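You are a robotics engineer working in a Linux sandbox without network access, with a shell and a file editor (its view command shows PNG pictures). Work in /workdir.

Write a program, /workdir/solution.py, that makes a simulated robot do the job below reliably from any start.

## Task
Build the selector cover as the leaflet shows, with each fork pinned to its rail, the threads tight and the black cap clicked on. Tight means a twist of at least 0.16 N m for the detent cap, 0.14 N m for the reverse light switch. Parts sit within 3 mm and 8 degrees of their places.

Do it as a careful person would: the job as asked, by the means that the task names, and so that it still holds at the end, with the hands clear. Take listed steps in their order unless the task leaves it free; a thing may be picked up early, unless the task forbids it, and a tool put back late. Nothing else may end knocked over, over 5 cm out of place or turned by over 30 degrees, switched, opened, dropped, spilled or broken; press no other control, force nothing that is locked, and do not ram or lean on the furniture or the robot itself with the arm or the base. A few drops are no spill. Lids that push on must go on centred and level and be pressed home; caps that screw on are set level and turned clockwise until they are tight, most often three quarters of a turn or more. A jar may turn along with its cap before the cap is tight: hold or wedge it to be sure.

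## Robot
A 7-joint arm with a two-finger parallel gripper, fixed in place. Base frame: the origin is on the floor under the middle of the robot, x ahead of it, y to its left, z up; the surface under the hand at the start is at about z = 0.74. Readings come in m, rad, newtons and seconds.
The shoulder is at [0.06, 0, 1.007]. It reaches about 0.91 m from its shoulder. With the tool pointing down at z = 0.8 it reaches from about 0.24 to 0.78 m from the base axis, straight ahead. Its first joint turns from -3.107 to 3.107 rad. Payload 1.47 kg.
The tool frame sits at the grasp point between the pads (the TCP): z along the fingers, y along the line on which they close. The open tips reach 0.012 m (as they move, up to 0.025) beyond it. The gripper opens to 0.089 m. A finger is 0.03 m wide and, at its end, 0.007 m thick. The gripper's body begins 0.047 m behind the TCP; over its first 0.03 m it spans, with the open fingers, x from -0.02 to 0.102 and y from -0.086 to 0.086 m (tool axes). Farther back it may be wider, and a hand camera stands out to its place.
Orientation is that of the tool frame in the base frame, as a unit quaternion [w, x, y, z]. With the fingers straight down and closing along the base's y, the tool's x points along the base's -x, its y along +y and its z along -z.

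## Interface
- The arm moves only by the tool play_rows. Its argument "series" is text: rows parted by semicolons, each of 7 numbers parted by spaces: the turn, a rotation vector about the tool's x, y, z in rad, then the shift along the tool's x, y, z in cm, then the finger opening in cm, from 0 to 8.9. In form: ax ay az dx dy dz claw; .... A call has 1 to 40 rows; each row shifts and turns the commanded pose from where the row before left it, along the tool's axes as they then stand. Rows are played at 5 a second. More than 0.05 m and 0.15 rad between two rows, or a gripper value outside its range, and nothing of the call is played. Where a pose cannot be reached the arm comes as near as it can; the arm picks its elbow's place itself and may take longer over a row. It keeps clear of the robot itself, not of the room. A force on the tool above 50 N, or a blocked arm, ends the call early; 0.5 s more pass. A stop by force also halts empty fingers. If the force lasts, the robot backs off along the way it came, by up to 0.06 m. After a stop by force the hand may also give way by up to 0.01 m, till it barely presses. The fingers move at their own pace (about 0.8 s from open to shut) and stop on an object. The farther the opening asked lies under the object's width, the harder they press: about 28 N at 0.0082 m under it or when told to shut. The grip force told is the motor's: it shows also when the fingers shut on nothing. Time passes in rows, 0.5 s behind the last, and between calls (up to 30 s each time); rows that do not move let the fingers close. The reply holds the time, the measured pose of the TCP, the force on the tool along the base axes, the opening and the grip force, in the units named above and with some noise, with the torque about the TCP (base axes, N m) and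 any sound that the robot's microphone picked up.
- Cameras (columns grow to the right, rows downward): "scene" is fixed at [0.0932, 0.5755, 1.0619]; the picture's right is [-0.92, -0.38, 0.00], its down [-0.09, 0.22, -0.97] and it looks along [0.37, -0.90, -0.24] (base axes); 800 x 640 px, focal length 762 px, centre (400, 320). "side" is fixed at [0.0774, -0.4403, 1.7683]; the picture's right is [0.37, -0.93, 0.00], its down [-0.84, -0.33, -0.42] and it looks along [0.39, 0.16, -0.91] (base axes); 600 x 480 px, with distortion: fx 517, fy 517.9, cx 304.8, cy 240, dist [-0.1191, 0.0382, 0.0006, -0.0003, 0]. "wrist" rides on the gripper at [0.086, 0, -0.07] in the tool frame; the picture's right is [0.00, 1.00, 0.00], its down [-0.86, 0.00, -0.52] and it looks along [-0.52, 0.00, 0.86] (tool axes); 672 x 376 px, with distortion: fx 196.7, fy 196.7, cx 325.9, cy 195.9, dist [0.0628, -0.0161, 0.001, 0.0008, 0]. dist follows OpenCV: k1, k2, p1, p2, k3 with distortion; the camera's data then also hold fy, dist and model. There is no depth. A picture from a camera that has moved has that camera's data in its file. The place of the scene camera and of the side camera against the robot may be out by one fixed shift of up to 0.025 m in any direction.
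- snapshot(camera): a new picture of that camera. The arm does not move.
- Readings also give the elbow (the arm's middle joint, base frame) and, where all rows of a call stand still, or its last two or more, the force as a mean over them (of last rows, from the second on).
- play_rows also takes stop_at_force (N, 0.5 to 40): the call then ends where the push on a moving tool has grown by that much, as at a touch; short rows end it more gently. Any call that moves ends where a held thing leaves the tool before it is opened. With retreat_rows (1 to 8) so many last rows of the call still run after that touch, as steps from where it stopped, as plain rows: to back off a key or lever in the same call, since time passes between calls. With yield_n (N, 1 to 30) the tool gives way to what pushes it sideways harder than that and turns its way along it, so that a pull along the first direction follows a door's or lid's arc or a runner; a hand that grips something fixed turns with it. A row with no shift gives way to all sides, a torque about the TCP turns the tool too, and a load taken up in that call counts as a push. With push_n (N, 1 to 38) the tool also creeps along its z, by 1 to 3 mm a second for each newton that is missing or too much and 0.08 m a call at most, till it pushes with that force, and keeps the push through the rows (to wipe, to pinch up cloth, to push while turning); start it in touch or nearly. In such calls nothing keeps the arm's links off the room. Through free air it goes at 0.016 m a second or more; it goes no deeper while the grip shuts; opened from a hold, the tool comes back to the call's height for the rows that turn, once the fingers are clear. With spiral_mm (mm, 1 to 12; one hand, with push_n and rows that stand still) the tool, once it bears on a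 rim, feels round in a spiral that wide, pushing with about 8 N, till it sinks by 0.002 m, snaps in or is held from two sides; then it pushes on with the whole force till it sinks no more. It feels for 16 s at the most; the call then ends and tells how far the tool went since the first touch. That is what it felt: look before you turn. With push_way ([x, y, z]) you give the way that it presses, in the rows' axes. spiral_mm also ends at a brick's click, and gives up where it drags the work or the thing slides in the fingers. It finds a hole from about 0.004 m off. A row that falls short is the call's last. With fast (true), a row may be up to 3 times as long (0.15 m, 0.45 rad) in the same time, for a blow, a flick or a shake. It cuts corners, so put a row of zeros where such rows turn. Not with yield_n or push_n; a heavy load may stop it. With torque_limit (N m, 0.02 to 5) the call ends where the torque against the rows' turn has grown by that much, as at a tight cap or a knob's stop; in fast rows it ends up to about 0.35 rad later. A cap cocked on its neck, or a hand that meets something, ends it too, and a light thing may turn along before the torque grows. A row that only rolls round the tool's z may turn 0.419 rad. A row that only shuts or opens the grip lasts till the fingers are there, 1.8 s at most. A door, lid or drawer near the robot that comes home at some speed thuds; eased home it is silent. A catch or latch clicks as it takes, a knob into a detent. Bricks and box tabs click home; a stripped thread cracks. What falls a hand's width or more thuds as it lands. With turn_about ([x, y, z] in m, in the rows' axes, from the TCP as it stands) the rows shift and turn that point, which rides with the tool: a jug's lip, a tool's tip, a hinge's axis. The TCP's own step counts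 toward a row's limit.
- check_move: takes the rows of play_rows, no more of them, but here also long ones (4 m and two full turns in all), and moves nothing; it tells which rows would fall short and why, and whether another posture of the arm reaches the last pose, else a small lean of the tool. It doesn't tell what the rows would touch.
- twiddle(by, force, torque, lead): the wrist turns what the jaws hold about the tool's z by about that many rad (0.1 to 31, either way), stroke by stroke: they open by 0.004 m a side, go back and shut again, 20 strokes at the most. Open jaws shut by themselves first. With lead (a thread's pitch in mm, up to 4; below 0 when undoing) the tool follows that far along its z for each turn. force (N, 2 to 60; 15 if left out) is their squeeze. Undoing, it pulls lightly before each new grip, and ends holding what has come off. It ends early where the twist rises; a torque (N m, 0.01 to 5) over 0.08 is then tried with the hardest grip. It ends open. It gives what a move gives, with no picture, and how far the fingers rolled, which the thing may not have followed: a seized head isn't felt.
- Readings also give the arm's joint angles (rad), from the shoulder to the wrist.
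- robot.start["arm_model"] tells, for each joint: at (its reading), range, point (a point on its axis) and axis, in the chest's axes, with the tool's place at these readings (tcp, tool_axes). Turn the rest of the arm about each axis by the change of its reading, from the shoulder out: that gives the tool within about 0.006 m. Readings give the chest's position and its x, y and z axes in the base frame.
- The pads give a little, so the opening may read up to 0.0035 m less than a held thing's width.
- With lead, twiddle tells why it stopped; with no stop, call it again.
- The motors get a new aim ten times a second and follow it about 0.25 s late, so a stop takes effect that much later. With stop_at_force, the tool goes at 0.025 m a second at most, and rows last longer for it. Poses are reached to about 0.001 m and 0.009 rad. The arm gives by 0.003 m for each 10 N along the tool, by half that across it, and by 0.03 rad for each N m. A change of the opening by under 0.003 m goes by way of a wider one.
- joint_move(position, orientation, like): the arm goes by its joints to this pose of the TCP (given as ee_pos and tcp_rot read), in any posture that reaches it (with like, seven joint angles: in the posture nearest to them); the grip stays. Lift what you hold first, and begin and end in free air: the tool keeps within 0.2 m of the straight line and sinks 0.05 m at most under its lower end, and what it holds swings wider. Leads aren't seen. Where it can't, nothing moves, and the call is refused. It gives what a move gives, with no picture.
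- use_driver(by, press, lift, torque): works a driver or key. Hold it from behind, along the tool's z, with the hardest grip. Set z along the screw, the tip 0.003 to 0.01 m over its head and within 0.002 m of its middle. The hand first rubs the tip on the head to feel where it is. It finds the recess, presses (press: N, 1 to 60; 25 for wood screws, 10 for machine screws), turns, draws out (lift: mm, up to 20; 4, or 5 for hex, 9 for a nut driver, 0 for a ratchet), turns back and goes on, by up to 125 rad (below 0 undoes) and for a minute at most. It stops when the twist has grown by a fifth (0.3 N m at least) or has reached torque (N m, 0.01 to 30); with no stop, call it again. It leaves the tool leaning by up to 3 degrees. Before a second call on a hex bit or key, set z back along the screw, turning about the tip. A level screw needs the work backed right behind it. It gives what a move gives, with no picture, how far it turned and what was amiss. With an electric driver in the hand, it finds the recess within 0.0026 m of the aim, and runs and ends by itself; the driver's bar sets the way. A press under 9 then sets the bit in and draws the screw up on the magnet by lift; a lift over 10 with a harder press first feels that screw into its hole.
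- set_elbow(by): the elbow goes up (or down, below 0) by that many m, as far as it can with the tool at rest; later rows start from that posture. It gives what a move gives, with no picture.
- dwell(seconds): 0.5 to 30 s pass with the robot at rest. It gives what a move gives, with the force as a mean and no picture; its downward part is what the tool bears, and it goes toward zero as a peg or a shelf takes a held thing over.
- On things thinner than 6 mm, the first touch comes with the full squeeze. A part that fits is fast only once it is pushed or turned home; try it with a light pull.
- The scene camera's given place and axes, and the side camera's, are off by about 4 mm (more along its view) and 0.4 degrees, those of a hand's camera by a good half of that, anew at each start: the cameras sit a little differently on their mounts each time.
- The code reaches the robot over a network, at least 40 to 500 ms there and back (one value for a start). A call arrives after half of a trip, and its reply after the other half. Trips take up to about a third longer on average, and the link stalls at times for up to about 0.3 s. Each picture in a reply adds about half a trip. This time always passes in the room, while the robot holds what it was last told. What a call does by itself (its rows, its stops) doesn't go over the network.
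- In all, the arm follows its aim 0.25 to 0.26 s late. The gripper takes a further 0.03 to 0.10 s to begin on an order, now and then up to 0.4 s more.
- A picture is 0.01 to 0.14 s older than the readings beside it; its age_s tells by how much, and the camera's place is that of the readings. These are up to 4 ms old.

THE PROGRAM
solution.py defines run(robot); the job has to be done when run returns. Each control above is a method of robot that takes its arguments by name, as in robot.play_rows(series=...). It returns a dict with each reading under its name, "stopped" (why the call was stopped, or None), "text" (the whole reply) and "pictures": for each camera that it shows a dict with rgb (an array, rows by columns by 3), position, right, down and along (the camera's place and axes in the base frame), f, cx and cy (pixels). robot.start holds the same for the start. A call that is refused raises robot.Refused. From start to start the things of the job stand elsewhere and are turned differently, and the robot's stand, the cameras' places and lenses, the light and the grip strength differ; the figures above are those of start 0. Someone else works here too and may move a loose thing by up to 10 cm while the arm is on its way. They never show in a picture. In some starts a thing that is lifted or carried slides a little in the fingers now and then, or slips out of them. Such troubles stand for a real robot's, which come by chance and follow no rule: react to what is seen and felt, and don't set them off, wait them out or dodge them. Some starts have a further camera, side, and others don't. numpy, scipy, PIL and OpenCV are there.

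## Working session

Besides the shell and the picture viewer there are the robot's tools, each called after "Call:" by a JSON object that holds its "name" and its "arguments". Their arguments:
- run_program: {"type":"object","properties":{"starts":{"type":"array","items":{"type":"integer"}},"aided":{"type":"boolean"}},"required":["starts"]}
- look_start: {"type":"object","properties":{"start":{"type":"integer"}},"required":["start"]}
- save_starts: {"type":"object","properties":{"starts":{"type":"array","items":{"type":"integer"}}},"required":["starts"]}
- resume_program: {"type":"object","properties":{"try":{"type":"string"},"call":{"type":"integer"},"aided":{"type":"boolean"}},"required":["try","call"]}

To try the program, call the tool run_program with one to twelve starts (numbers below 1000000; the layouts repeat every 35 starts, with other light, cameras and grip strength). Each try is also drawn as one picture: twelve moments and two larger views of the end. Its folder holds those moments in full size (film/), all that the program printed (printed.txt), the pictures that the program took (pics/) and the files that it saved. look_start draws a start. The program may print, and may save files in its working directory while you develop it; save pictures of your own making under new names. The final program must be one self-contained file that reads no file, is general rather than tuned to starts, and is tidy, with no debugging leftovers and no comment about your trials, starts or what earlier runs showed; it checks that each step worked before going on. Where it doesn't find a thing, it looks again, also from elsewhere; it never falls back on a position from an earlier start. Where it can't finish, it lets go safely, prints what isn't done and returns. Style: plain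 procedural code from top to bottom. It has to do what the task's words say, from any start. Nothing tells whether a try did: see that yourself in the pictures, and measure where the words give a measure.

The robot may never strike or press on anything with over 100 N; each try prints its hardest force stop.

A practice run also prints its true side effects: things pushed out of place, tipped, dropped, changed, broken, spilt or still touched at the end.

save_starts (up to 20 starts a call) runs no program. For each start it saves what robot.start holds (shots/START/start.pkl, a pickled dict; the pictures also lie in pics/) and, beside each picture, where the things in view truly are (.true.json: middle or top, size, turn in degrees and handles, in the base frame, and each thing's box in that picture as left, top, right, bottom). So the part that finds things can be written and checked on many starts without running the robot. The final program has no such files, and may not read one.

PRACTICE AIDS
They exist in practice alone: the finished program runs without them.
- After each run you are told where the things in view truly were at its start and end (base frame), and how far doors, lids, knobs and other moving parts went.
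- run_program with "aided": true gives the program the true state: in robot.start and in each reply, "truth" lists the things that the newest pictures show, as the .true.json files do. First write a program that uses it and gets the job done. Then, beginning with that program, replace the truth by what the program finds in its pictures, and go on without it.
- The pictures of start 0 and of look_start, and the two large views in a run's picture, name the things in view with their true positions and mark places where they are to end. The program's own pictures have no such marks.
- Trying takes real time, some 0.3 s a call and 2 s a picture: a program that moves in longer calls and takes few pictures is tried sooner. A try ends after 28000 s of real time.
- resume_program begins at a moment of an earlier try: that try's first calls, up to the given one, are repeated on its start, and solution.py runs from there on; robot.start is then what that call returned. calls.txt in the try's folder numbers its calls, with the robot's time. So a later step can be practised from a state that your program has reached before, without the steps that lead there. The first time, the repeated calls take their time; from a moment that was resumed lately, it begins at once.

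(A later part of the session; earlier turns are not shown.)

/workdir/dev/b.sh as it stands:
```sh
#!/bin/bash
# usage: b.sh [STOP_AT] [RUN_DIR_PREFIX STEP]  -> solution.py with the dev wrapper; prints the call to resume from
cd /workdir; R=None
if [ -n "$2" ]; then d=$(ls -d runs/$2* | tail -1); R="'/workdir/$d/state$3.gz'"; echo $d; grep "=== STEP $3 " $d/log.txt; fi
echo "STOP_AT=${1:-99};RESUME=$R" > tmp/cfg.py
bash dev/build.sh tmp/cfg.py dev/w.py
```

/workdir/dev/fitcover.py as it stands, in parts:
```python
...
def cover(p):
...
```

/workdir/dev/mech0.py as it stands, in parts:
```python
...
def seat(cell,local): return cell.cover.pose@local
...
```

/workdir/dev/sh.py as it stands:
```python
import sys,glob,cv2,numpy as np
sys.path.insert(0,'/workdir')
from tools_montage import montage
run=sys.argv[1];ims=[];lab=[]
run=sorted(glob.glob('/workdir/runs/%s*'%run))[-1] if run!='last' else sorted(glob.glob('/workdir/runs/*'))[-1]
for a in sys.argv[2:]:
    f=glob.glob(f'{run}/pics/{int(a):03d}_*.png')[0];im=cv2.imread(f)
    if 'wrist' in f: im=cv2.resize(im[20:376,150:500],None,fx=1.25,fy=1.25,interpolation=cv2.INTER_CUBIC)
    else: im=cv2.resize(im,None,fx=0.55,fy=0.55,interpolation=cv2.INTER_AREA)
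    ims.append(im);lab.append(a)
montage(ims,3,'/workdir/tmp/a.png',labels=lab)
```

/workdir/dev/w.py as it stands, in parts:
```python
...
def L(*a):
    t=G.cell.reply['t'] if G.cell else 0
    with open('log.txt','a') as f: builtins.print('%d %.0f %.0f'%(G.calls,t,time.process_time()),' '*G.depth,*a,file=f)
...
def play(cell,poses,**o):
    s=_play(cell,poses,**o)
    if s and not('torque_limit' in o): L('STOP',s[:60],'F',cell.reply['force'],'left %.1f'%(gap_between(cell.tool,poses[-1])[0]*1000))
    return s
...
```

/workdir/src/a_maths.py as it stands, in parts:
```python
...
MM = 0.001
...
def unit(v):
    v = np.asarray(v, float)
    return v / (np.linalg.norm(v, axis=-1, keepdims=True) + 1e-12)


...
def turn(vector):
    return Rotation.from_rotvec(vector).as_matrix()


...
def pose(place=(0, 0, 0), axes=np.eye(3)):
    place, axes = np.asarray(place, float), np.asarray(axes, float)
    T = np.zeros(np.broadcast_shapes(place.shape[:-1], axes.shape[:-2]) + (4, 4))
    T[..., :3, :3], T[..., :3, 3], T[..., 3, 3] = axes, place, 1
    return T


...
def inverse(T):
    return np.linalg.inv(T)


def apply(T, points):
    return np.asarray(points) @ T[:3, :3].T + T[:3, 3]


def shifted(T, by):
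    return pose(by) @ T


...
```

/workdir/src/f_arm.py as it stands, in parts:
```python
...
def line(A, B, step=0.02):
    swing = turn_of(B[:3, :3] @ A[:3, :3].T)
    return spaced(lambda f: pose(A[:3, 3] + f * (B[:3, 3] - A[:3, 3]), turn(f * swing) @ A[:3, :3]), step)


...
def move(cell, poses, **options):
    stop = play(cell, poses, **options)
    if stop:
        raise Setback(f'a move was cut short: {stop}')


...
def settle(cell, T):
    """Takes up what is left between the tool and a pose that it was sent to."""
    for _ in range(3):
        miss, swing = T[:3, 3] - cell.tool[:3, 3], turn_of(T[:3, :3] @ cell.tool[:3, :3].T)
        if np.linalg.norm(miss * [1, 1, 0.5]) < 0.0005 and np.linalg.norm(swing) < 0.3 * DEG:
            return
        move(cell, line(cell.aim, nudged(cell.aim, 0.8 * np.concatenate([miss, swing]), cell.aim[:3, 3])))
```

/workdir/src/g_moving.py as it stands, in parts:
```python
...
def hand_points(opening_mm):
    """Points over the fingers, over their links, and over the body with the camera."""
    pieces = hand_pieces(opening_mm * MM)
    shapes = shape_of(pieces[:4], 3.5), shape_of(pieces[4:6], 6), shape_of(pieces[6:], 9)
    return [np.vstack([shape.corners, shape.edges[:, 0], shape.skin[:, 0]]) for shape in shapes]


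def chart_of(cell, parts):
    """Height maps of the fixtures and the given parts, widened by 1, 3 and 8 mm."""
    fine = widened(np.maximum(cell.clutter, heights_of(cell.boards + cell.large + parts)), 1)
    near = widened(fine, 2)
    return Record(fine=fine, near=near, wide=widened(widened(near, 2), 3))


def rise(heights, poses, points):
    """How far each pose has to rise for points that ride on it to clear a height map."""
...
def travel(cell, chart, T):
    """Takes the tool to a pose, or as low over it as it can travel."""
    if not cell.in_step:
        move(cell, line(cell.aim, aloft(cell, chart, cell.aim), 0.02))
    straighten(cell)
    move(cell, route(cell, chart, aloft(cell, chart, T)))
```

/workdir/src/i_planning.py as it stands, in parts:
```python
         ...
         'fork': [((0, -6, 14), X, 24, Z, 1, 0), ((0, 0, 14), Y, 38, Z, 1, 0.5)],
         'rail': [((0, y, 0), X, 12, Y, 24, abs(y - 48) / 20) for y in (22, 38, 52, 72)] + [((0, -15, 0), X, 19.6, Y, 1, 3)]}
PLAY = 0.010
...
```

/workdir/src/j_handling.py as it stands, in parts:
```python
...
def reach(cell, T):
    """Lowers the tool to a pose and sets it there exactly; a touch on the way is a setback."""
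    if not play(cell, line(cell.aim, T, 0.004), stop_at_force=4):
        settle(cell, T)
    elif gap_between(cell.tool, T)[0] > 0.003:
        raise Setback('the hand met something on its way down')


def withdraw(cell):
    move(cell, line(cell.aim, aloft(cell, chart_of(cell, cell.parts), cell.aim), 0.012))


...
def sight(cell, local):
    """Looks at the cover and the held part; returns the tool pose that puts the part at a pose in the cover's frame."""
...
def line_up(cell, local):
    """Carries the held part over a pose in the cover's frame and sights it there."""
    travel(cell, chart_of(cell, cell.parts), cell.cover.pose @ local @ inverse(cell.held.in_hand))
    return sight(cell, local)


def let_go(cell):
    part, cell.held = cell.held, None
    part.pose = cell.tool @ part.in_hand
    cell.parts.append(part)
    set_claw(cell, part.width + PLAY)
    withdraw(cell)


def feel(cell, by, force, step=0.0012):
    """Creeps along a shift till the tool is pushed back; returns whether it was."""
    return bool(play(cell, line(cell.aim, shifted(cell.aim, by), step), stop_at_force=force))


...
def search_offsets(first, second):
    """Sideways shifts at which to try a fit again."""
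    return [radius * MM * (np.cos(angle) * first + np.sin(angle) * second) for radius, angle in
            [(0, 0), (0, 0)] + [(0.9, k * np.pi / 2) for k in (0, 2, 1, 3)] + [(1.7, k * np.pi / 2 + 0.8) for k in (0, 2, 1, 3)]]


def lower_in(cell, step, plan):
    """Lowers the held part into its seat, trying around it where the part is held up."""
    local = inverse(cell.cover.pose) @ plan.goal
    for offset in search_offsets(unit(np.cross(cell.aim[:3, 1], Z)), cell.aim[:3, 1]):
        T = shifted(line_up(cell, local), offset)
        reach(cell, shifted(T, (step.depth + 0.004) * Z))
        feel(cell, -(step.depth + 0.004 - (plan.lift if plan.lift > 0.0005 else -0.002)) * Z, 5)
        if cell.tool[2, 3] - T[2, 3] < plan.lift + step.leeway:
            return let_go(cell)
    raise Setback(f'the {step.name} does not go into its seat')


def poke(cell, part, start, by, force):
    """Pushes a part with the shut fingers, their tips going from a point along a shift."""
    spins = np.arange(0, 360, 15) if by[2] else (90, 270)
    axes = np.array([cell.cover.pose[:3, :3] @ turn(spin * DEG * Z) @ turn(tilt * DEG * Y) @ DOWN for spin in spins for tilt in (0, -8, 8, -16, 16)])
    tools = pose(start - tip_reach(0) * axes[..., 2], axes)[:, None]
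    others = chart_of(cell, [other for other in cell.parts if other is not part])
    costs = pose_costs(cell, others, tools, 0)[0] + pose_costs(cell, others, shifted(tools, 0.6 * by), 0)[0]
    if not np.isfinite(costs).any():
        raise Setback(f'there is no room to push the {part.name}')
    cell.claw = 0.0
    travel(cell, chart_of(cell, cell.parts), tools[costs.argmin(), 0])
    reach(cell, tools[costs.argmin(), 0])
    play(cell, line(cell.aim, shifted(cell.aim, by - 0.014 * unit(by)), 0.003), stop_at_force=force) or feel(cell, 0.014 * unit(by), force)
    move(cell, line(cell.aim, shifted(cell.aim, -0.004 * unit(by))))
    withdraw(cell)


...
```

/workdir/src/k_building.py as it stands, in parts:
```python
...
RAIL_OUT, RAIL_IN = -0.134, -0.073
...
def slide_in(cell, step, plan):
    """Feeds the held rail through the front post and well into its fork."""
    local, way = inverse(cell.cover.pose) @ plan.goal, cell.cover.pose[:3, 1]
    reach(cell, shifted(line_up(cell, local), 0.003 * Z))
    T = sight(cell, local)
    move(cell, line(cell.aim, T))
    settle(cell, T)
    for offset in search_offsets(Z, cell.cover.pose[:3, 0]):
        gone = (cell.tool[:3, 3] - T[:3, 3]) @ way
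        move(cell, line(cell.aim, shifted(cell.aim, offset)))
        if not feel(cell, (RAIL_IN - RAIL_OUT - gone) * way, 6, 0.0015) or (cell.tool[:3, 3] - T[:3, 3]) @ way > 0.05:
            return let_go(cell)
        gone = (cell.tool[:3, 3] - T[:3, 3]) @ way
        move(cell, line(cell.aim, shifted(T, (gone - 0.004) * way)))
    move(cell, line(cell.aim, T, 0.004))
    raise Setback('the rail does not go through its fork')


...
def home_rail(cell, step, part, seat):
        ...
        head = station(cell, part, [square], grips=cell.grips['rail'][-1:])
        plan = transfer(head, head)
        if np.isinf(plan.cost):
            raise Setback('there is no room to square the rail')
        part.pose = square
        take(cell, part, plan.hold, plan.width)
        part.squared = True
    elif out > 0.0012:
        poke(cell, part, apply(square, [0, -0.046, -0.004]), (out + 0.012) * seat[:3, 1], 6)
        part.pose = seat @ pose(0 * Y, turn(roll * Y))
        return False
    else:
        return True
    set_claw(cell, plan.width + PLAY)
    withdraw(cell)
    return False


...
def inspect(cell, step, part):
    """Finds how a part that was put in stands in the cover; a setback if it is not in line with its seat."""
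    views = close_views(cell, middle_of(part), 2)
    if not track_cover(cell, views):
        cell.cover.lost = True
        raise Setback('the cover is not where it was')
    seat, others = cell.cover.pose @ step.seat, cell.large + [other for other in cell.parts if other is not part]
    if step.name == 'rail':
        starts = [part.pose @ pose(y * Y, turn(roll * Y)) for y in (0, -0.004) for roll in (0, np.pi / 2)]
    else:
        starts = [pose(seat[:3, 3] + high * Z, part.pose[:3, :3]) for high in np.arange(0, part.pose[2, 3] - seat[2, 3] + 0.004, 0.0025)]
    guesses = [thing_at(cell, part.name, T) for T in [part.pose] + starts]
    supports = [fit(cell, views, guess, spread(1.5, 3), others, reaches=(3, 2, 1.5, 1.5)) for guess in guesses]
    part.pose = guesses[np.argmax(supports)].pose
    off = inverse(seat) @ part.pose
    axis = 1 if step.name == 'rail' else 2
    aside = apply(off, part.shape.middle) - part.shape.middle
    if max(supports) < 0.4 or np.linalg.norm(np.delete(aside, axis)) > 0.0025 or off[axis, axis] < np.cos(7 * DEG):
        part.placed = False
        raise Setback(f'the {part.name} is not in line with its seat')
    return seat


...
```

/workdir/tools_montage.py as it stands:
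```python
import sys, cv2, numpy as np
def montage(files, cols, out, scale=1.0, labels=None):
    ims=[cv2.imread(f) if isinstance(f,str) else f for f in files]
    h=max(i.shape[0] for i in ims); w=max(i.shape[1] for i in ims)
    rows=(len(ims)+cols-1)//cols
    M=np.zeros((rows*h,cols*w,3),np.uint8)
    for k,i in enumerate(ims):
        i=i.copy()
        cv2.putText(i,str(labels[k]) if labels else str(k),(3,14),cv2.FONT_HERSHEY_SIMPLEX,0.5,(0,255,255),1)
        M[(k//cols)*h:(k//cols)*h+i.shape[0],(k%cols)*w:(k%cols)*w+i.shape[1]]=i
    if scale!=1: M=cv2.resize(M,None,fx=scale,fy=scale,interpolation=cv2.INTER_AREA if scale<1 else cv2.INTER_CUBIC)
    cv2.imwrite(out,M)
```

```bash
cd /workdir; cut -c1-190 runs/019_start1/log.txt | head -120
```

```text
0 0 2  find_fixtures
28 56 14  find_fixtures -> mount [-0.66  1.31  2.78] cover [517.11 171.92 740.  ] r[ 0.    0.   53.62]
28 56 14  survey
79 115 44  survey -> missing [] leads 128 mem 290
79 115 44  === STEP 0 big fork
79 115 44  locate big fork
85 154 45  locate -> <big fork [453. 385. 750.] tilt 0 m0.63>
85 154 46  next_move -> <plan c0.5 lift 0.0 hold [-15.    -0.    32.06] r[ 127.28 -127.28   -0.  ]>
85 154 46  pick_up <big fork [453. 385. 750.] tilt 0 m0.63> <plan c0.5 lift 0.0 hold [-15.    -0.    32.06] r[ 127.28 -127.28   -0.  ]>
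92 166 46   shut_on -> w 24.0 f 24 F [0.5, -0.5, 0.6]
93 168 46  lower_in step:big fork <plan c0.5 lift 0.0 hold [-15.    -0.    32.06] r[ 127.28 -127.28   -0.  ]>
95 170 46   held d [-0.33 -0.02 -0.2 ] [ 0.   -0.25 -0.01]
100 177 46    STOP stopped in row 7: the force on the tool changed by as much a F [-0.2, -0.3, -1.5] left 7.2
100 177 46   feel -> True tool [-35.17 -24.63  64.5 ] F [-0.36 -0.02 -1.5 ]
104 181 46   held d [-0.13 -0.02  0.1 ] [ 0.  -0.1 -0. ]
109 188 46    STOP stopped in row 7: the force on the tool changed by as much a F [-0.4, -0.1, -1.2] left 7.0
109 188 46   feel -> True tool [-34.67 -25.59  64.2 ] F [-0.32  0.26 -1.2 ]
113 191 46   held d [-0.12 -0.01  0.12] [ 0.01 -0.08 -0.01]
118 197 46    STOP stopped in row 6: the force on the tool changed by as much a F [1.0, 0.7, -1.3] left 6.6
118 197 46   feel -> True tool [-35.38 -25.82  64.2 ] F [ 1.16 -0.39 -1.3 ]
122 200 47   held d [-0.08 -0.01  0.05] [ 0.   -0.12 -0.01]
124 205 47    STOP stopped in row 9: the force on the tool changed by as much a F [-0.4, -0.3, 1.0] left 5.8
124 205 47   feel -> True tool [-34.17 -26.71  63.9 ] F [-0.48  0.14  1.  ]
128 208 47   held d [-0.06 -0.01  0.06] [-0.   -0.09 -0.  ]
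133 215 47    STOP stopped in row 8: the force on the tool changed by as much a F [-0.7, 0.4, 0.5] left 5.4
133 215 47   feel -> True tool [-33.64 -26.93  63.7 ] F [-0.09  0.8   0.5 ]
137 218 47   held d [-0.07 -0.01  0.1 ] [-0.   -0.02  0.  ]
141 225 47   feel -> False tool [-33.84 -26.31  60.8 ] F [-0.89  0.71  1.6 ]
147 232 48  inspect -> [-0.21 -0.21  0.14] r[0.2  0.34 0.05]
147 232 48  press_home step:big fork <big fork [506. 138. 768.] tilt 0 m0.63> [506. 138. 768.] tilt 0
147 232 48  press_home -> True
147 232 48  === STEP 1 small fork
147 232 48  locate small fork
153 239 48  locate -> <small fork [643. 296. 740.] tilt 0 m0.63>
153 239 48  next_move -> <plan c0.5 lift 0.0 hold [15.    0.   32.06] r[127.28 127.28   0.  ]>
153 239 48  pick_up <small fork [643. 296. 740.] tilt 0 m0.63> <plan c0.5 lift 0.0 hold [15.    0.   32.06] r[127.28 127.28   0.  ]>
157 250 49   shut_on -> w 24.1 f 28 F [0.0, 0.0, -0.6]
158 251 49  lower_in step:small fork <plan c0.5 lift 0.0 hold [15.    0.   32.06] r[127.28 127.28   0.  ]>
161 255 49   held d [ 0.29 -0.06 -0.05] [-0.05  0.2  -0.  ]
165 262 49    STOP stopped in row 9: the force on the tool changed by as much a F [-0.4, 0.8, 0.3] left 2.5
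165 262 49   feel -> True tool [ 34.7  -26.76  60.1 ] F [0.41 0.8  0.3 ]
173 270 49  inspect -> [ 0.33 -0.33  0.26] r[0.03 0.11 0.15]
173 270 49  press_home step:small fork <small fork [546. 193. 768.] tilt 0 m0.63> [546. 193. 768.] tilt 0
173 270 49  press_home -> True
173 270 49  === STEP 2 rail
173 270 49  clear_corridor [547. 108. 780.] tilt 0
185 284 54   pick_up <plunger [583.  50. 738.] tilt 1 m0.57> <plan c0.0 lift 0.0 hold [ 0.   -0.   41.07] r[177.66  28.93   0.  ]>
192 299 54    shut_on -> w 12.1 f 20 F [0.3, 0.4, -0.1]
193 301 54   set_down <plan c0.0 lift 0.0 hold [ 0.   -0.   41.07] r[177.66  28.93   0.  ]>
196 306 54    held d [-0.17  0.   -0.12] [-0.  0.  0.]
199 312 54     STOP stopped in row 8: the force on the tool changed by as much a F [0.7, -0.3, -1.2] left 0.6
199 312 54    feel -> True tool [ 24.58 264.36  49.2 ] F [ 0.17 -0.74 -1.2 ]
201 315 54  locate rail
209 328 55  locate -> <rail [668. -84. 759.] tilt 178 m0.58>
209 328 56  next_move -> <plan c0.5 lift 0.0 hold [-47.     0.    20.07] r[ -0.24  -0.24 -90.  ]>
209 328 56  pick_up <rail [668. -84. 759.] tilt 178 m0.58> <plan c0.5 lift 0.0 hold [-47.     0.    20.07] r[ -0.24  -0.24 -90.  ]>
216 339 57   shut_on -> w 12.1 f 24 F [0.6, -0.1, -0.2]
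217 341 57  slide_in step:rail <plan c0.5 lift 0.0 hold [-47.     0.    20.07] r[ -0.24  -0.24 -90.  ]>
219 346 57   held d [-0.18 -0.03  0.01] [ 0.   -0.01 -0.1 ]
224 350 57   held d [-0.02 -0.    0.01] [ 0.   -0.01 -0.02]
231 364 57   feel -> False tool [-33.9  -87.76  59.5 ] F [ 0.19  0.76 -0.7 ]
237 371 57  inspect -> [  0.   -73.    -1.23] r[ 0.79  0.51 -0.18]
237 371 57  home_rail step:rail <rail [605.  64. 779.] tilt 1 m0.58> [547. 108. 780.] tilt 0
237 371 57   poke <rail [605.  64. 779.] tilt 1 m0.58> [642.44  37.1  776.  ] [-68.42  50.44   0.  ] 6
241 387 58     STOP stopped in row 10: the force on the tool changed by as much  F [1.9, -1.7, -0.7] left 6.7
241 387 58    feel -> True tool [ -33.41 -102.61   61.2 ] F [-0.24 -2.54 -0.7 ]
243 388 58  home_rail -> False
249 395 58  inspect -> [ 0.35  0.42 -0.77] r[0.15 0.37 0.07]
249 395 58  home_rail step:rail <rail [546. 108. 779.] tilt 0 m0.58> [547. 108. 780.] tilt 0
249 395 58  home_rail -> True
249 395 58  === STEP 3 rail
249 395 58  clear_corridor [587. 162. 780.] tilt 0
255 404 59  locate rail
262 414 59  locate -> <rail [399. 554. 750.] tilt 176 m0.67>
262 414 61  next_move -> <plan c0.2 lift 0.0 hold [52.   -0.   18.07] r[-0.68  0.68 90.  ]>
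262 414 61  pick_up <rail [399. 554. 750.] tilt 176 m0.67> <plan c0.2 lift 0.0 hold [52.   -0.   18.07] r[-0.68  0.68 90.  ]>
268 427 61   shut_on -> w 12.1 f 24 F [0.7, -0.1, 0.1]
269 428 61  slide_in step:rail <plan c0.2 lift 0.0 hold [52.   -0.   18.07] r[-0.68  0.68 90.  ]>
271 433 61   held d [ 0.07 -0.01 -0.12] [ 0.01 -0.1   0.06]
271 433 61   cover moved [0.42 0.41 0.  ] r[-0.    0.   -0.13]
276 438 61   held d [-0.03 -0.02 -0.16] [0.   0.01 0.06]
282 447 61    STOP stopped in row 21: the force on the tool changed by as much  F [1.3, 2.4, -1.6] left 34.7
282 447 61   feel -> True tool [  33.56 -118.03   58.3 ] F [ 2.7   0.39 -1.6 ]
285 451 61    STOP stopped in row 6: the force on the tool changed by as much a F [1.5, 1.6, -1.4] left 36.2
285 451 61   feel -> True tool [  33.71 -118.91   57.3 ] F [ 2.18 -0.25 -1.4 ]
288 458 61   feel -> False tool [ 33.91 -82.91  58.8 ] F [ 2.27 -1.05 -2.6 ]
296 469 62  inspect -> [ -0.05 -73.17  -3.85] r[2.72 1.35 0.06]
296 469 62  home_rail step:rail <rail [646. 119. 776.] tilt 3 m0.67> [587. 162. 780.] tilt 0
296 469 62   poke <rail [646. 119. 776.] tilt 3 m0.67> [682.81  91.68 776.  ] [-68.53  50.58   0.  ] 6
301 480 62    STOP stopped in row 12: the force on the tool changed by as much  F [0.2, -0.2, 2.2] left 42.1
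303 481 62  home_rail -> False
309 489 63  PRINT rail: the rail is not in line with its seat
309 489 63  recover
311 491 63  clear_corridor [587. 162. 780.] tilt 0
323 504 64  PRINT rail: the rail cannot be taken out of the way of the rail
323 504 64  recover
325 507 64  clear_corridor [587. 162. 780.] tilt 0
337 523 65  PRINT rail: the rail cannot be taken out of the way of the rail
337 523 65  recover
339 526 65  clear_corridor [587. 162. 780.] tilt 0
353 545 67  PRINT rail: the rail cannot be taken out of the way of the rail
353 545 67  recover
355 547 67  clear_corridor [587. 162. 780.] tilt 0
367 561 68  PRINT rail: the rail cannot be taken out of the way of the rail
367 561 68  recover
369 564 68  clear_corridor [587. 162. 780.] tilt 0
381 578 69  PRINT rail: the rail cannot be taken out of the way of the rail
381 578 69  recover
383 581 69  clear_corridor [587. 162. 780.] tilt 0
396 597 71  PRINT rail: the rail cannot be taken out of the way of the rail
396 597 71  recover
398 599 71  clear_corridor [587. 162. 780.] tilt 0
410 614 72  PRINT rail: the rail cannot be taken out of the way of the rail
410 614 72  PRINT Stopped: the rail could not be fitted. Not done: rail, pin, pin, interlock, plunger, plunger, spring, spring, cap, cap, switch, breather.
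411 616 72  END mem 290.684
```

```bash
cd /workdir; grep -v "held d" runs/019_start18/log.txt | sed 's/stopped in row [0-9]*: the force on the tool changed by as m[a-z ]*/force /' | cut -c1-150 | sed -n 6,75p; python dev/sh.py 019_start1/ 293 295 307 309 2>&1 | tail -1; ls runs/019_start1/pics | grep png | sed -n 55,75p | tr '\n' ' '
```

```text
76 124 47  locate big fork
82 164 47  locate -> <big fork [531. 457. 750.] tilt 0 m0.69>
82 164 48  next_move -> <plan c0.5 lift 0.0 hold [15.    0.   32.06] r[127.28 127.28   0.  ]>
82 164 48  pick_up <big fork [531. 457. 750.] tilt 0 m0.69> <plan c0.5 lift 0.0 hold [15.    0.   32.06] r[127.28 127.28   0.  ]>
89 176 48   shut_on -> w 23.9 f 27 F [-0.2, -0.2, -0.1]
90 177 48  lower_in step:big fork <plan c0.5 lift 0.0 hold [15.    0.   32.06] r[127.28 127.28   0.  ]>
96 189 48    STOP force F [0.6, 0.0, 0.5] left 4.6
96 189 48   feel -> True tool [-34.19 -25.48  63.9 ] F [-0.18  0.57  0.5 ]
102 198 48    STOP force F [-0.1, -0.4, -0.3] left 5.5
102 198 48   feel -> True tool [-33.89 -25.18  63.8 ] F [ 0.41  0.03 -0.3 ]
108 207 49    STOP force F [-0.4, 0.5, 0.2] left 5.6
108 207 49   feel -> True tool [-33.53 -24.9   63.9 ] F [-0.35 -0.53  0.2 ]
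117 218 49    STOP force F [0.1, 1.0, 0.4] left 5.2
117 218 49   feel -> True tool [-34.6  -25.86  64.1 ] F [-0.98 -0.21  0.4 ]
125 229 49    STOP force F [-0.2, -0.4, 0.0] left 5.6
125 229 49   feel -> True tool [-35.18 -24.38  64.  ] F [ 0.44 -0.07  0.  ]
131 238 49    STOP force F [0.7, 0.0, -0.3] left 5.9
131 238 49   feel -> True tool [-33.28 -26.34  64.2 ] F [-0.21  0.67 -0.3 ]
140 249 49    STOP force F [0.7, 0.2, 0.1] left 5.4
140 249 49   feel -> True tool [-34.34 -24.07  64.  ] F [-0.4   0.61  0.1 ]
148 259 50    STOP force F [0.3, 0.3, 0.2] left 5.2
148 259 50   feel -> True tool [-35.08 -26.54  64.  ] F [-0.38  0.19  0.2 ]
157 271 50    STOP force F [-1.5, -1.3, 1.8] left 5.0
157 271 50   feel -> True tool [-35.44 -24.14  64.1 ] F [ 1.69 -1.03  1.8 ]
166 283 50    STOP force F [-0.6, -0.3, 0.7] left 6.2
166 283 50   feel -> True tool [-32.61 -24.98  64.1 ] F [ 0.47 -0.48  0.7 ]
166 283 50  PRINT big fork: the big fork does not go into its seat
166 283 50  recover
167 284 50   put_aside
167 284 51    set_down <plan c0.0 lift 0.0 hold [14.57  0.04 32.69] r[-127.25 -127.27    0.05]>
174 297 51      STOP force F [0.1, 0.2, -2.1] left 3.6
174 297 51     feel -> True tool [231.66   7.5   42.9 ] F [-0.22  0.03 -2.1 ]
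176 301 51  locate big fork
184 311 52  locate -> <big fork [497.  43. 750.] tilt 0 m0.74>
184 311 52  next_move -> <plan c0.5 lift 0.0 hold [15.    0.   32.06] r[127.28 127.28   0.  ]>
184 311 52  pick_up <big fork [497.  43. 750.] tilt 0 m0.74> <plan c0.5 lift 0.0 hold [15.    0.   32.06] r[127.28 127.28   0.  ]>
189 321 52   shut_on -> w 24.0 f 24 F [-0.4, -0.1, 0.0]
190 323 52  lower_in step:big fork <plan c0.5 lift 0.0 hold [15.    0.   32.06] r[127.28 127.28   0.  ]>
197 335 52    STOP force F [0.3, -0.3, 0.1] left 5.0
197 335 52   feel -> True tool [-34.61 -25.28  63.3 ] F [0.19 0.38 0.1 ]
203 344 52    STOP force F [0.0, 0.1, 0.3] left 6.0
203 344 52   feel -> True tool [-34.46 -24.99  63.4 ] F [-0.1  -0.03  0.3 ]
212 355 53    STOP force F [-0.7, 0.1, -0.4] left 5.2
212 355 53   feel -> True tool [-34.86 -25.5   63.3 ] F [ 0.12 -0.7  -0.4 ]
221 367 53    STOP force F [0.4, -0.2, -0.1] left 5.7
221 367 53   feel -> True tool [-32.31 -26.17  63.2 ] F [ 0.07  0.44 -0.1 ]
230 378 53    STOP force F [0.5, 0.1, -2.0] left 5.2
230 378 53   feel -> True tool [-34.05 -26.39  62.7 ] F [-0.25  0.45 -2.  ]
237 388 53    STOP force F [-0.6, -0.5, 0.0] left 5.1
237 388 53   feel -> True tool [-34.37 -24.75  62.7 ] F [ 0.66 -0.42  0.  ]
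246 400 54    STOP force F [0.1, 0.6, 0.3] left 5.2
246 400 54   feel -> True tool [-36.02 -26.79  63.2 ] F [-0.6  -0.09  0.3 ]
255 411 54    STOP force F [0.0, -0.5, 1.4] left 6.0
255 411 54   feel -> True tool [-31.86 -23.7   63.1 ] F [0.48 0.15 1.4 ]
264 423 54    STOP force F [-0.4, 0.4, -0.1] left 6.4
264 423 54   feel -> True tool [-32.76 -26.67  63.3 ] F [-0.26 -0.5  -0.1 ]
273 435 54    STOP force F [-0.2, -0.1, -0.1] left 5.5
273 435 54   feel -> True tool [-35.38 -24.26  63.  ] F [ 0.16 -0.16 -0.1 ]
273 435 54  PRINT big fork: the big fork does not go into its seat
273 435 54  recover
274 436 54   put_aside
274 436 55    set_down <plan c0.0 lift 0.0 hold [14.75  0.07 31.83] r[127.07 127.23   0.23]>
283 451 55      STOP force F [0.1, -0.6, -1.8] left 2.5
283 451 55     feel -> True tool [232.17   8.06  41.7 ] F [ 0.54  0.28 -1.8 ]
285 454 55  locate big fork
293 464 56  locate -> <big fork [498.  43. 750.] tilt 0 m0.75>
293 464 56  next_move -> <plan c0.5 lift 0.0 hold [15.    0.   32.06] r[127.28 127.28   0.  ]>
293 464 56  pick_up <big fork [498.  43. 750.] tilt 0 m0.75> <plan c0.5 lift 0.0 hold [15.    0.   32.06] r[127.28 127.28   0.  ]>
300 476 56   shut_on -> w 23.7 f 23 F [-0.1, -0.4, 0.1]
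301 478 56  lower_in step:big fork <plan c0.5 lift 0.0 hold [15.    0.   32.06] r[127.28 127.28   0.  ]>
IndexError: list index out of range
189_wrist.png 200_wrist.png 202_wrist.png 204_wrist.png 206_wrist.png 209_wrist.png 211_wrist.png 213_wrist.png 215_wrist.png 218_wrist.png 227_wrist.png 237_wrist.png 240_wrist.png 242_wrist.png 244_wrist.png 253_wrist.png 258_wrist.png 270_wrist.png 272_wrist.png 283_wrist.png 285_wrist.png 
```

```bash
cd /workdir; grep -v "held d" runs/019_start18/log.txt | sed 's/stopped in row [0-9]*: the force on the tool changed by as m[a-z ]*/force /' | cut -c1-150 | sed -n '76,200p' | grep -v STOP | head -60; sed -n 86,100p runs/019_start18/calls.txt | tr '\n' ';'; ls runs/019_start18/pics | grep png | sed -n 36,50p | tr '\n' ' '
```

```text
308 490 57   feel -> True tool [-34.46 -25.52  63.6 ] F [-0.48 -0.15 -0.4 ]
314 499 57   feel -> True tool [-34.02 -24.92  63.3 ] F [0.06 0.13 0.9 ]
322 509 57   feel -> True tool [-34.42 -25.51  63.7 ] F [-0.17 -1.1  -0.3 ]
328 518 57   feel -> True tool [-34.48 -26.05  63.4 ] F [0.64 0.31 0.2 ]
337 530 57   feel -> True tool [-34.11 -25.76  60.4 ] F [ 0.62 -0.64 -1.8 ]
345 540 58  inspect -> [-0.18  0.31  0.49] r[0.04 0.05 0.08]
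345 540 58  press_home step:big fork <big fork [567. 316. 768.] tilt 0 m0.75> [567. 316. 768.] tilt 0
345 540 58  press_home -> True
345 540 58  === STEP 1 small fork
345 540 58  locate small fork
351 548 59  locate -> <small fork [598. -19. 740.] tilt 0 m0.56>
351 548 59  next_move -> <plan c0.5 lift 0.0 hold [15.    0.   32.06] r[127.28 127.28   0.  ]>
351 548 59  pick_up <small fork [598. -19. 740.] tilt 0 m0.56> <plan c0.5 lift 0.0 hold [15.    0.   32.06] r[127.28 127.28   0.  ]>
356 558 59   shut_on -> w 24.4 f 28 F [0.1, 0.1, 0.6]
357 560 59  lower_in step:small fork <plan c0.5 lift 0.0 hold [15.    0.   32.06] r[127.28 127.28   0.  ]>
364 570 59   feel -> True tool [ 33.73 -26.08  63.3 ] F [0.55 0.91 0.2 ]
373 582 60   feel -> True tool [ 33.  -26.   63.4] F [ 0.4  -0.61  0.8 ]
382 594 60   feel -> True tool [ 33.84 -27.6   63.6 ] F [-0.3  -1.04  0.8 ]
390 604 60   feel -> True tool [ 33.97 -25.7   63.2 ] F [ 0.16 -0.16  1.  ]
399 616 60   feel -> True tool [ 33.81 -26.64  59.9 ] F [-0.5   0.26 -0.4 ]
407 626 61  inspect -> [-0.26  0.35  0.09] r[ 0.17 -0.05  0.14]
407 626 61  press_home step:small fork <small fork [546. 251. 768.] tilt 0 m0.56> [546. 251. 768.] tilt 0
407 626 61  press_home -> True
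407 626 61  === STEP 2 rail
407 626 61  clear_corridor [518. 331. 780.] tilt 0
413 633 61  locate rail
420 644 62  locate -> <rail [ 409. -149.  756.] tilt 179 m0.67>
420 644 64  next_move -> <plan c1.8 lift 0.0 hold [-22.     0.    21.57] r[  0.82   0.82 -90.  ]>
420 644 64  pick_up <rail [ 409. -149.  756.] tilt 179 m0.67> <plan c1.8 lift 0.0 hold [-22.     0.    21.57] r[  0.82   0.82 -90.  ]>
427 658 64   shut_on -> w 11.5 f 24 F [0.0, 0.1, -0.3]
428 660 64  slide_in step:rail <plan c1.8 lift 0.0 hold [-22.     0.    21.57] r[  0.82   0.82 -90.  ]>
433 669 64  PRINT rail: the cover is not where it was
433 669 64  recover
434 671 64   refind_cover
440 679 68    cover moved [ 0.08 -0.54  0.  ] r[ 0.   -0.    0.02]
446 690 68   put_aside
446 690 69    set_down <plan c0.0 lift 0.0 hold [-21.64  -0.05  21.96] r[  0.95   0.69 -89.97]>
453 705 69     feel -> True tool [192.34 118.81  30.9 ] F [ 0.46 -0.8  -0.7 ]
455 708 69  clear_corridor [518. 331. 780.] tilt 0
463 720 70  locate rail
470 730 70  locate -> <rail [371. 265. 749.] tilt 178 m0.66>
470 730 72  next_move -> <plan c0.4 lift 0.0 hold [-52.     0.    20.07] r[  0.88   0.88 -90.  ]>
470 730 72  pick_up <rail [371. 265. 749.] tilt 178 m0.66> <plan c0.4 lift 0.0 hold [-52.     0.    20.07] r[  0.88   0.88 -90.  ]>
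477 745 72   shut_on -> w 12.3 f 20 F [0.6, -0.4, -0.6]
478 747 72  slide_in step:rail <plan c0.4 lift 0.0 hold [-52.     0.    20.07] r[  0.88   0.88 -90.  ]>
489 768 72   feel -> False tool [-33.4  -83.62  60.5 ] F [ 0.67  0.53 -1.6 ]
495 775 73  inspect -> [  0.06 -73.06  -0.91] r[ 0.69  1.18 -0.04]
495 775 73  home_rail step:rail <rail [449. 353. 779.] tilt 1 m0.66> [518. 331. 780.] tilt 0
495 775 73   poke <rail [449. 353. 779.] tilt 1 m0.66> [404.84 367.44 776.  ] [ 81.01 -25.95  -0.  ] 6
502 794 73  home_rail -> False
508 801 73  PRINT rail: the rail is not in line with its seat
508 801 73  recover
510 804 73  clear_corridor [518. 331. 780.] tilt 0
522 819 75   pick_up <rail [518. 331. 780.] tilt 2 m0.66> <plan c4.0 lift 0.4 hold [-23.49   0.    16.26] r[-119.27  119.27  -15.7 ]>
524 823 75  PRINT rail: the rail is no longer where it was
524 823 75  recover
526 826 75  clear_corridor [518. 331. 780.] tilt 0
538 842 76   pick_up <rail [518. 331. 780.] tilt 2 m0.66> <plan c4.0 lift 0.4 hold [-23.49   0.    16.26] r[-119.27  119.27  -15.7 ]>
540 846 76  PRINT rail: the rail is no longer where it was
540 846 76  recover
86 171.5 s play_rows;87 172.4 s play_rows;88 173.4 s play_rows;89 175.5 s play_rows;90 177.4 s play_rows;91 181.8 s play_rows;92 182.0 s snapshot;93 184.6 s play_rows;94 185.5 s play_rows;95 186.5 s play_rows;96 189.0 s play_rows;97 190.1 s play_rows;98 191.3 s joint_move;99 192.7 s play_rows;100 192.9 s snapshot;089_wrist.png 091_wrist.png 094_wrist.png 097_wrist.png 099_wrist.png 101_wrist.png 103_wrist.png 113_wrist.png 122_wrist.png 128_wrist.png 135_wrist.png 145_wrist.png 154_wrist.png 161_wrist.png 170_wrist.png 
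```

```bash
cd /workdir; cat > dev/sh.py <<'EOF'
# usage: sh.py RUNPREFIX call... : the last snapshot at or before each call (suffix f = full frame)
import sys,glob,cv2,numpy as np
sys.path.insert(0,'/workdir')
from tools_montage import montage
run=sorted(glob.glob('/workdir/runs/%s*'%sys.argv[1].rstrip('/')+('' if not sys.argv[1].endswith('/') else '')))
run=[r for r in run if not sys.argv[1].endswith('/') or r.endswith(sys.argv[1][:-1])][-1]
snaps=[int(l.split()[0]) for l in open(run+'/calls.txt') if 'snapshot' in l]
fs=sorted(glob.glob(run+'/pics/*wrist.png'),key=lambda f:int(f.split('/')[-1].split('_')[0]))
fs=fs[-len(snaps):] if len(fs)>len(snaps) else fs
snaps=snaps[-len(fs):]
ims=[];lab=[]
for a in sys.argv[2:]:
    k=max(i for i,c in enumerate(snaps) if c<=int(a.rstrip('f')));im=cv2.imread(fs[k])
    im=cv2.resize(im,None,fx=0.72,fy=0.72,interpolation=cv2.INTER_AREA) if a.endswith('f') else cv2.resize(im[30:330,160:500],None,fx=1.42,fy=1.42,interpolation=cv2.INTER_CUBIC)
    ims.append(im);lab.append(str(snaps[k]))
montage(ims,3,'/workdir/tmp/a.png',labels=lab)
EOF
cat > dev/lg.sh <<'EOF'
#!/bin/bash
# usage: lg.sh RUNDIRPREFIX [from-step] [maxlines] : compact log
d=$(ls -d /workdir/runs/$1 | tail -1)
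sed -n "/=== STEP ${2:-0} /,\$p" $d/log.txt | grep -v -E "held d|press_home -> |home_rail step|press_home step|screw_down step|-> False$|locate [a-z ]*$|lower_in|slide_in" | sed -E 's/stopped in row [0-9]*: the force on the tool changed by as m[a-z ]*/force /; s/ +/ /g; s/\[ /[/g; s/pick_up <.*/pick_up/; s/\. / /g' | cut -c1-140 | head -${3:-80}
EOF
grep -A3 "poke" runs/019_start18/log.txt | head -5 | cut -c1-200; python dev/sh.py 019_start18 433f 493 495 506 508 488f
```

```text
495 775 73   poke <rail [449. 353. 779.] tilt 1 m0.66> [404.84 367.44 776.  ] [ 81.01 -25.95  -0.  ] 6
500 791 73    STOP stopped in row 17: the force on the tool changed by as much  F [-1.4, 0.9, -0.3] left 30.8
502 794 73  home_rail -> False
508 801 73  PRINT rail: the rail is not in line with its seat
```

View /workdir/tmp/a.png

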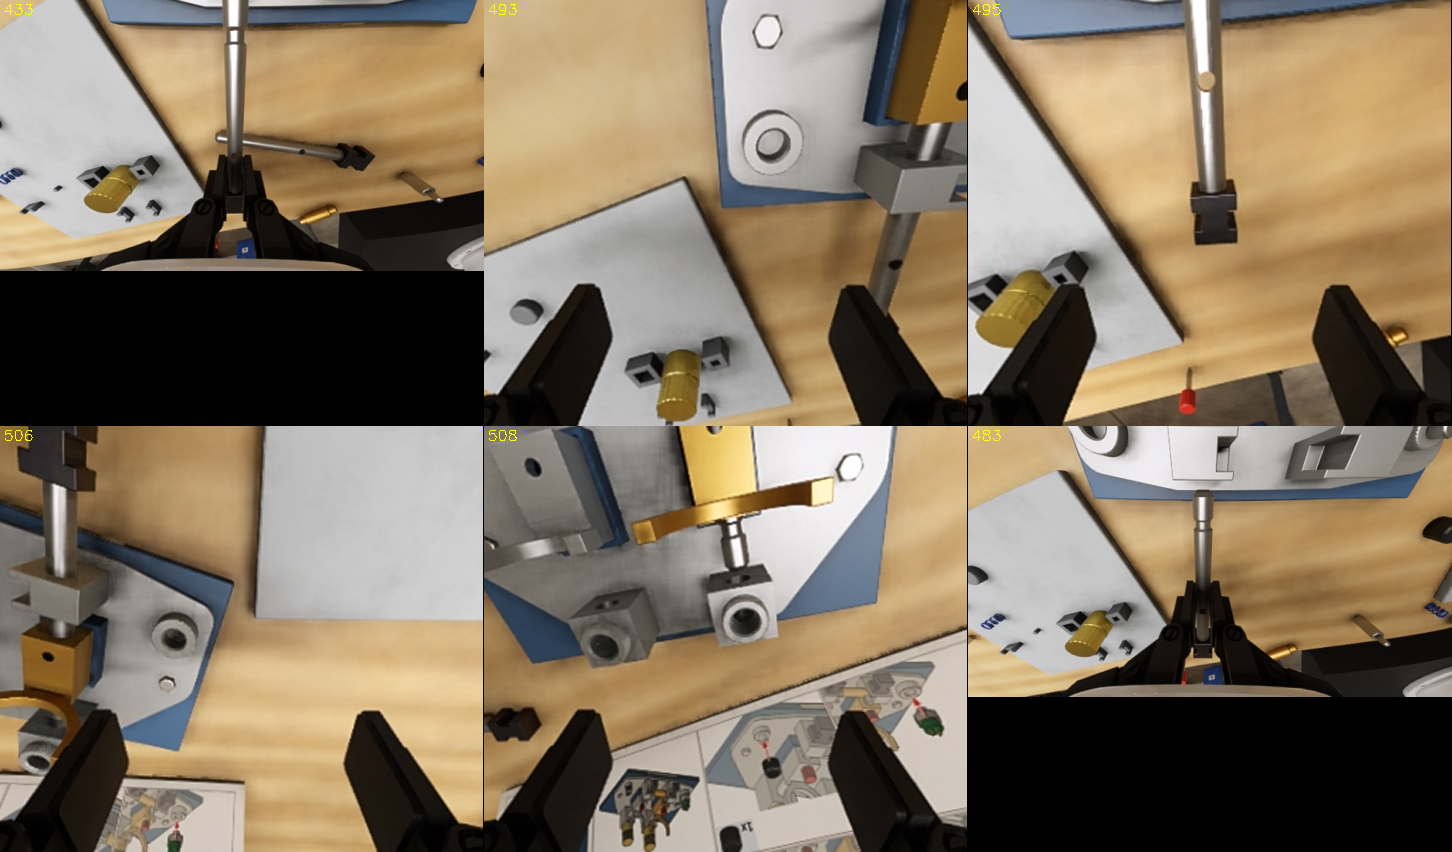

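```bash
cd /workdir; cp -r src tmp/src_bak2; python - <<'EOF'
import re
def sub(f,a,b):
    s=open(f).read(); assert s.count(a)==1,(f,a,s.count(a)); open(f,'w').write(s.replace(a,b))
sub('src/j_handling.py','''        if cell.tool[2, 3] - T[2, 3] < plan.lift + step.leeway:
            return let_go(cell)
''','''        if cell.tool[2, 3] - T[2, 3] > plan.lift + step.leeway:
            play(cell, [cell.aim] * 3, push_n=5, spiral_mm=2, push_way=(-cell.aim[2, :3]).tolist())
        if cell.tool[2, 3] - T[2, 3] < plan.lift + step.leeway:
            return let_go(cell)
''')
sub('src/i_planning.py',"abs(y - 48) / 20) for y in (22, 38, 52, 72)]","(y - 18) / 20) for y in (18, 34, 52, 72)]")
sub('src/k_building.py','''    local, way = inverse(cell.cover.pose) @ plan.goal, cell.cover.pose[:3, 1]
    reach(cell, shifted(line_up(cell, local), 0.003 * Z))
    T = sight(cell, local)
    move(cell, line(cell.aim, T))
    settle(cell, T)
    for offset in search_offsets(Z, cell.cover.pose[:3, 0]):
        gone = (cell.tool[:3, 3] - T[:3, 3]) @ way
        move(cell, line(cell.aim, shifted(cell.aim, offset)))
        if not feel(cell, (RAIL_IN - RAIL_OUT - gone) * way, 6, 0.0015) or (cell.tool[:3, 3] - T[:3, 3]) @ way > 0.05:
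            return let_go(cell)
        gone = (cell.tool[:3, 3] - T[:3, 3]) @ way
        move(cell, line(cell.aim, shifted(T, (gone - 0.004) * way)))
''','''    local, chart = inverse(cell.cover.pose) @ plan.goal, chart_of(cell, cell.parts)
    line_up(cell, shifted(local, -RAIL_OUT * Y))
    T, way = cell.cover.pose @ local @ inverse(cell.held.in_hand), cell.cover.pose[:3, 1]
    travel(cell, chart, T)
    reach(cell, T)
    lengths = np.arange(RAIL_IN - RAIL_OUT, 0.1, 0.001)
    clear = rise(chart.near, shifted(T, np.outer(lengths, way)), np.vstack(hand_points(round(plan.width / MM) + 10))) < 0
    length = lengths[max(np.argmin(np.append(clear, False)) - 1, 0)]
    for offset in search_offsets(Z, cell.cover.pose[:3, 0]):
        gone = (cell.tool[:3, 3] - T[:3, 3]) @ way
        move(cell, line(cell.aim, shifted(cell.aim, offset)))
        if not feel(cell, (length - gone) * way, 7, 0.0015):
            return let_go(cell)
        gone = (cell.tool[:3, 3] - T[:3, 3]) @ way
        move(cell, line(cell.aim, shifted(T, (gone - 0.004) * way)))
    if gone > 0.05:
        return let_go(cell)
''')
sub('src/k_building.py','''        poke(cell, part, apply(square, [0, -0.046, -0.004]), (out + 0.012) * seat[:3, 1], 6)
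        part.pose = seat @ pose(0 * Y, turn(roll * Y))
''','''        gone = poke(cell, part, apply(square, [0, -0.046, -0.004]), (out + 0.012) * seat[:3, 1], 8)
        part.pose = seat @ pose(min(0, gone - out - 0.008) * Y, turn(roll * Y))
''')
sub('src/j_handling.py','''    move(cell, line(cell.aim, shifted(cell.aim, -0.004 * unit(by))))
    withdraw(cell)
''','''    gone = (cell.tool[:3, 3] - tools[costs.argmin(), 0, :3, 3]) @ unit(by)
    move(cell, line(cell.aim, shifted(cell.aim, -0.004 * unit(by))))
    withdraw(cell)
    return gone
''')
sub('src/k_building.py',"for y in (0, -0.004) for roll","for y in (0, -0.004, 0.004, 0.008) for roll")
sub('dev/w.py',"    if s and not('torque_limit' in o)","    if 'spiral_mm' in o: L('SPIRAL',apply(inverse(cell.cover.pose),cell.tool[:3,3])*1000,[l for l in cell.reply['text'].splitlines() if 'spiral' in l or 'touch' in l],s)\n    elif s and not('torque_limit' in o)")
EOF
bash dev/b.sh 7 019_start18 0
```

```text
runs/019_start18
76 124 47  === STEP 0 big fork
built 1977 lines
```

Call:
{"name": "resume_program", "arguments": {"try": "runs/019_start18", "call": 76}}

```text
start 18: the program ran to its end; ended at 793 s after 395 calls; force stops 0; side effects: none; picture: runs/020_start18/film.png
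truly, at the start (base frame, m): selector cover middle [0.567, 0.28, 0.771], turned -108.0 degrees; big shift fork middle [0.531, 0.457, 0.781], turned 16.0 degrees; selector rail middle [0.394, 0.312, 0.748], turned -27.0 degrees; fork pin middle [0.281, 0.439, 0.757], turned -91.0 degrees; detent plunger middle [0.433, 0.706, 0.759], turned -130.0 degrees; detent spring middle [0.456, 0.601, 0.758], turned -5.0 degrees; small shift fork middle [0.598, -0.02, 0.768], turned -140.0 degrees; selector rail middle [0.395, -0.099, 0.756], turned 15.0 degrees; fork pin middle [0.299, -0.006, 0.757], turned 9.0 degrees; detent plunger middle [0.313, 0.191, 0.759], turned 20.0 degrees; detent spring middle [0.31, 0.113, 0.748], turned -120.0 degrees; interlock plunger middle [0.264, 0.289, 0.747], turned -68.0 degrees; detent cap middle [0.415, 0.492, 0.769], turned 52.0 degrees; detent cap middle [0.464, -0.036, 0.769], turned 167.0 degrees; reverse light switch middle [0.276, 0.069, 0.76], turned 23.0 degrees; breather cap middle [0.42, 0.148, 0.747], turned -164.0 degrees
truly, at the end (base frame, m): selector cover middle [0.567, 0.28, 0.771], turned -108.0 degrees; big shift fork middle [0.567, 0.315, 0.799], turned -108.0 degrees; selector rail middle [0.394, 0.312, 0.748], turned -27.0 degrees; fork pin middle [0.281, 0.439, 0.757], turned -91.0 degrees; detent plunger middle [0.433, 0.706, 0.759], turned -130.0 degrees; detent spring middle [0.456, 0.601, 0.758], turned -5.0 degrees; small shift fork middle [0.546, 0.251, 0.796], turned -108.0 degrees; selector rail middle [0.532, 0.327, 0.78], turned -108.0 degrees; fork pin middle [0.299, -0.006, 0.757], turned 9.0 degrees; detent plunger middle [0.313, 0.191, 0.759], turned 20.0 degrees; detent spring middle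 [0.31, 0.113, 0.748], turned -120.0 degrees; interlock plunger middle [0.264, 0.289, 0.747], turned -68.0 degrees; detent cap middle [0.415, 0.492, 0.769], turned 52.0 degrees; detent cap middle [0.464, -0.036, 0.769], turned 167.0 degrees; reverse light switch middle [0.276, 0.069, 0.76], turned 23.0 degrees; breather cap middle [0.42, 0.148, 0.747], turned -164.0 degrees
Stopped: the rail could not be fitted. Not done: rail, rail, pin, pin, interlock, plunger, plunger, spring, spring, cap, cap, switch, breather.
```

```bash
cd /workdir; bash dev/lg.sh 020_start18 0 60; grep SPIRAL runs/020_start18/log.txt | head -2
```

```text
76 124 2 === STEP 0 big fork
82 136 2 locate -> <big fork [531 457 750.] tilt 0 m0.69>
82 136 3 next_move -> <plan c0.5 lift 0.0 hold [15 0 32.06] r[127.28 127.28 0 ]>
82 136 3 pick_up
89 147 3 shut_on -> w 24.1 f 28 F [0.6, -0.1, 0.1]
95 160 3 STOP force F [-0.3, -0.6, 0.6] left 5.0
95 160 3 feel -> True tool [-34.16 -25.22 63.7 ] F [0.66 -0.1 0.6 ]
96 169 3 SPIRAL [-33.95 -25.57 60.7 ] ['the tool went since the first touch: [-0.0002, 0.0003, -0.0032]'] stopped in row 3: it sank and bear
104 179 4 inspect -> [0.08 0.13 0.19] r[0.05 -0.14 -0.12]
104 179 4 === STEP 1 small fork
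110 187 4 locate -> <small fork [599 -20 740.] tilt 0 m0.61>
110 187 5 next_move -> <plan c0.5 lift 0.0 hold [15 0 32.06] r[127.28 127.28 0 ]>
110 187 5 pick_up
114 196 5 shut_on -> w 24.1 f 25 F [1.5, -0.4, -0.3]
119 206 5 STOP force F [0.9, 0.2, 0.6] left 5.8
119 206 5 feel -> True tool [33.37 -24.59 63.6 ] F [-0.47 0.8 0.6 ]
120 222 5 SPIRAL [33.62 -25.35 60.3 ] ['the tool went since the first touch: [0.0, 0.0, -0.0033]'] stopped in row 3: it sank and bears again
128 232 5 inspect -> [-0.33 0.33 0.35] r[0.11 -0.07 0.13]
128 232 6 === STEP 2 rail
128 232 6 clear_corridor [518 331 780.] tilt 0
141 250 7 locate -> <rail [408 -149 756.] tilt 179 m0.65>
141 250 9 next_move -> <plan c0.5 lift 0.0 hold [-22.39 -0 15.41] r[12.25 -11.29 -89.36]>
141 250 9 pick_up
145 262 9 shut_on -> w 11.5 f 21 F [0.3, 0.4, 0.6]
155 291 9 feel -> False tool [-33.6 -89.9 60.1] F [-0.33 -1.26 0.9 ]
161 298 10 inspect -> [0.24 -45.54 -0.84] r[0.43 0.33 -0.15]
161 298 10 poke <rail [474 345 779.] tilt 1 m0.65> [430.74 359.08 776 ] [54.8 -17.53 0 ] 8
166 312 10 STOP force F [0.3, -0.3, -0.6] left 39.3
168 314 10 poke -> 0.0071
174 324 11 inspect -> [0.12 -38.27 -0.55] r[0.29 -0.13 0.01]
174 324 11 poke <rail [482 343 779.] tilt 0 m0.65> [437.83 356.92 776 ] [47.88 -15.34 0 ] 8
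180 336 11 STOP force F [0.2, 0.5, 0.2] left 30.7
182 339 11 poke -> 0.0060
188 347 12 inspect -> [-0.43 -39.24 -2.01] r[0.72 -0.69 -0.43]
188 347 12 poke <rail [481 344 778.] tilt 1 m0.65> [436.78 357.22 776 ] [48.8 -15.64 0 ] 8
191 357 12 STOP force F [-1.2, 0.4, 0.3] left 30.7
193 360 12 poke -> 0.0066
199 368 13 inspect -> [-0.13 -37.79 -1.55] r[0.87 -0.24 -0.46]
199 368 13 poke <rail [482 343 778.] tilt 1 m0.65> [438.22 356.94 776 ] [47.42 -15.2 0 ] 8
202 375 13 STOP force F [-1.1, -0.1, 0.0] left 30.9
204 377 14 poke -> 0.0049
210 385 14 inspect -> [0.4 -37.8 -1.56] r[0.91 2.07 0.21]
210 385 14 poke <rail [482 342 778.] tilt 2 m0.65> [438.17 356.8 776 ] [47.42 -15.18 0 ] 8
216 396 14 STOP force F [-0.2, 0.1, 0.9] left 29.5
218 398 15 poke -> 0.0061
224 406 15 inspect -> [-0.46 -36.87 0.04] r[0.1 1.7 -0.59]
224 406 15 poke <rail [483 343 780.] tilt 2 m0.65> [438.94 356.49 776 ] [46.54 -14.91 0 ] 8
230 417 16 STOP force F [-0.9, -0.6, 1.1] left 29.9
232 419 16 poke -> 0.0051
238 427 16 inspect -> [-0.57 -35.76 0.62] r[-0.77 0.86 -0.55]
238 427 16 poke <rail [484 343 781.] tilt 1 m0.65> [440.21 356.24 776 ] [45.49 -14.56 0 ] 8
244 438 16 STOP force F [-0.8, 0.1, 0.6] left 30.1
246 440 17 poke -> 0.0034
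252 448 17 inspect -> [-0.64 -36.68 -0.11] r[0 1.63 -0.72]
252 448 17 poke <rail [483 343 780.] tilt 2 m0.65> [439.3 356.56 776 ] [46.36 -14.84 0 ] 8
258 459 17 STOP force F [-1.0, 0.1, 0.0] left 30.3
260 461 18 poke -> 0.0043
266 469 18 inspect -> [-0.48 -36.71 0.13] r[-0.04 1.9 -0.58]
266 469 18 poke <rail [483 343 780.] tilt 2 m0.65> [439.28 356.54 776 ] [46.38 -14.87 0 ] 8
271 478 18 STOP force F [-0.5, -0.9, 0.6] left 30.6
96 169 3   SPIRAL [-33.95 -25.57  60.7 ] ['the tool went since the first touch: [-0.0002, 0.0003, -0.0032]'] stopped in row 3: it sank and bears again, or is held from two sides; the commanded pose is now the measured one
120 222 5   SPIRAL [ 33.62 -25.35  60.3 ] ['the tool went since the first touch: [0.0, 0.0, -0.0033]'] stopped in row 3: it sank and bears again, or is held from two sides; the commanded pose is now the measured one
```

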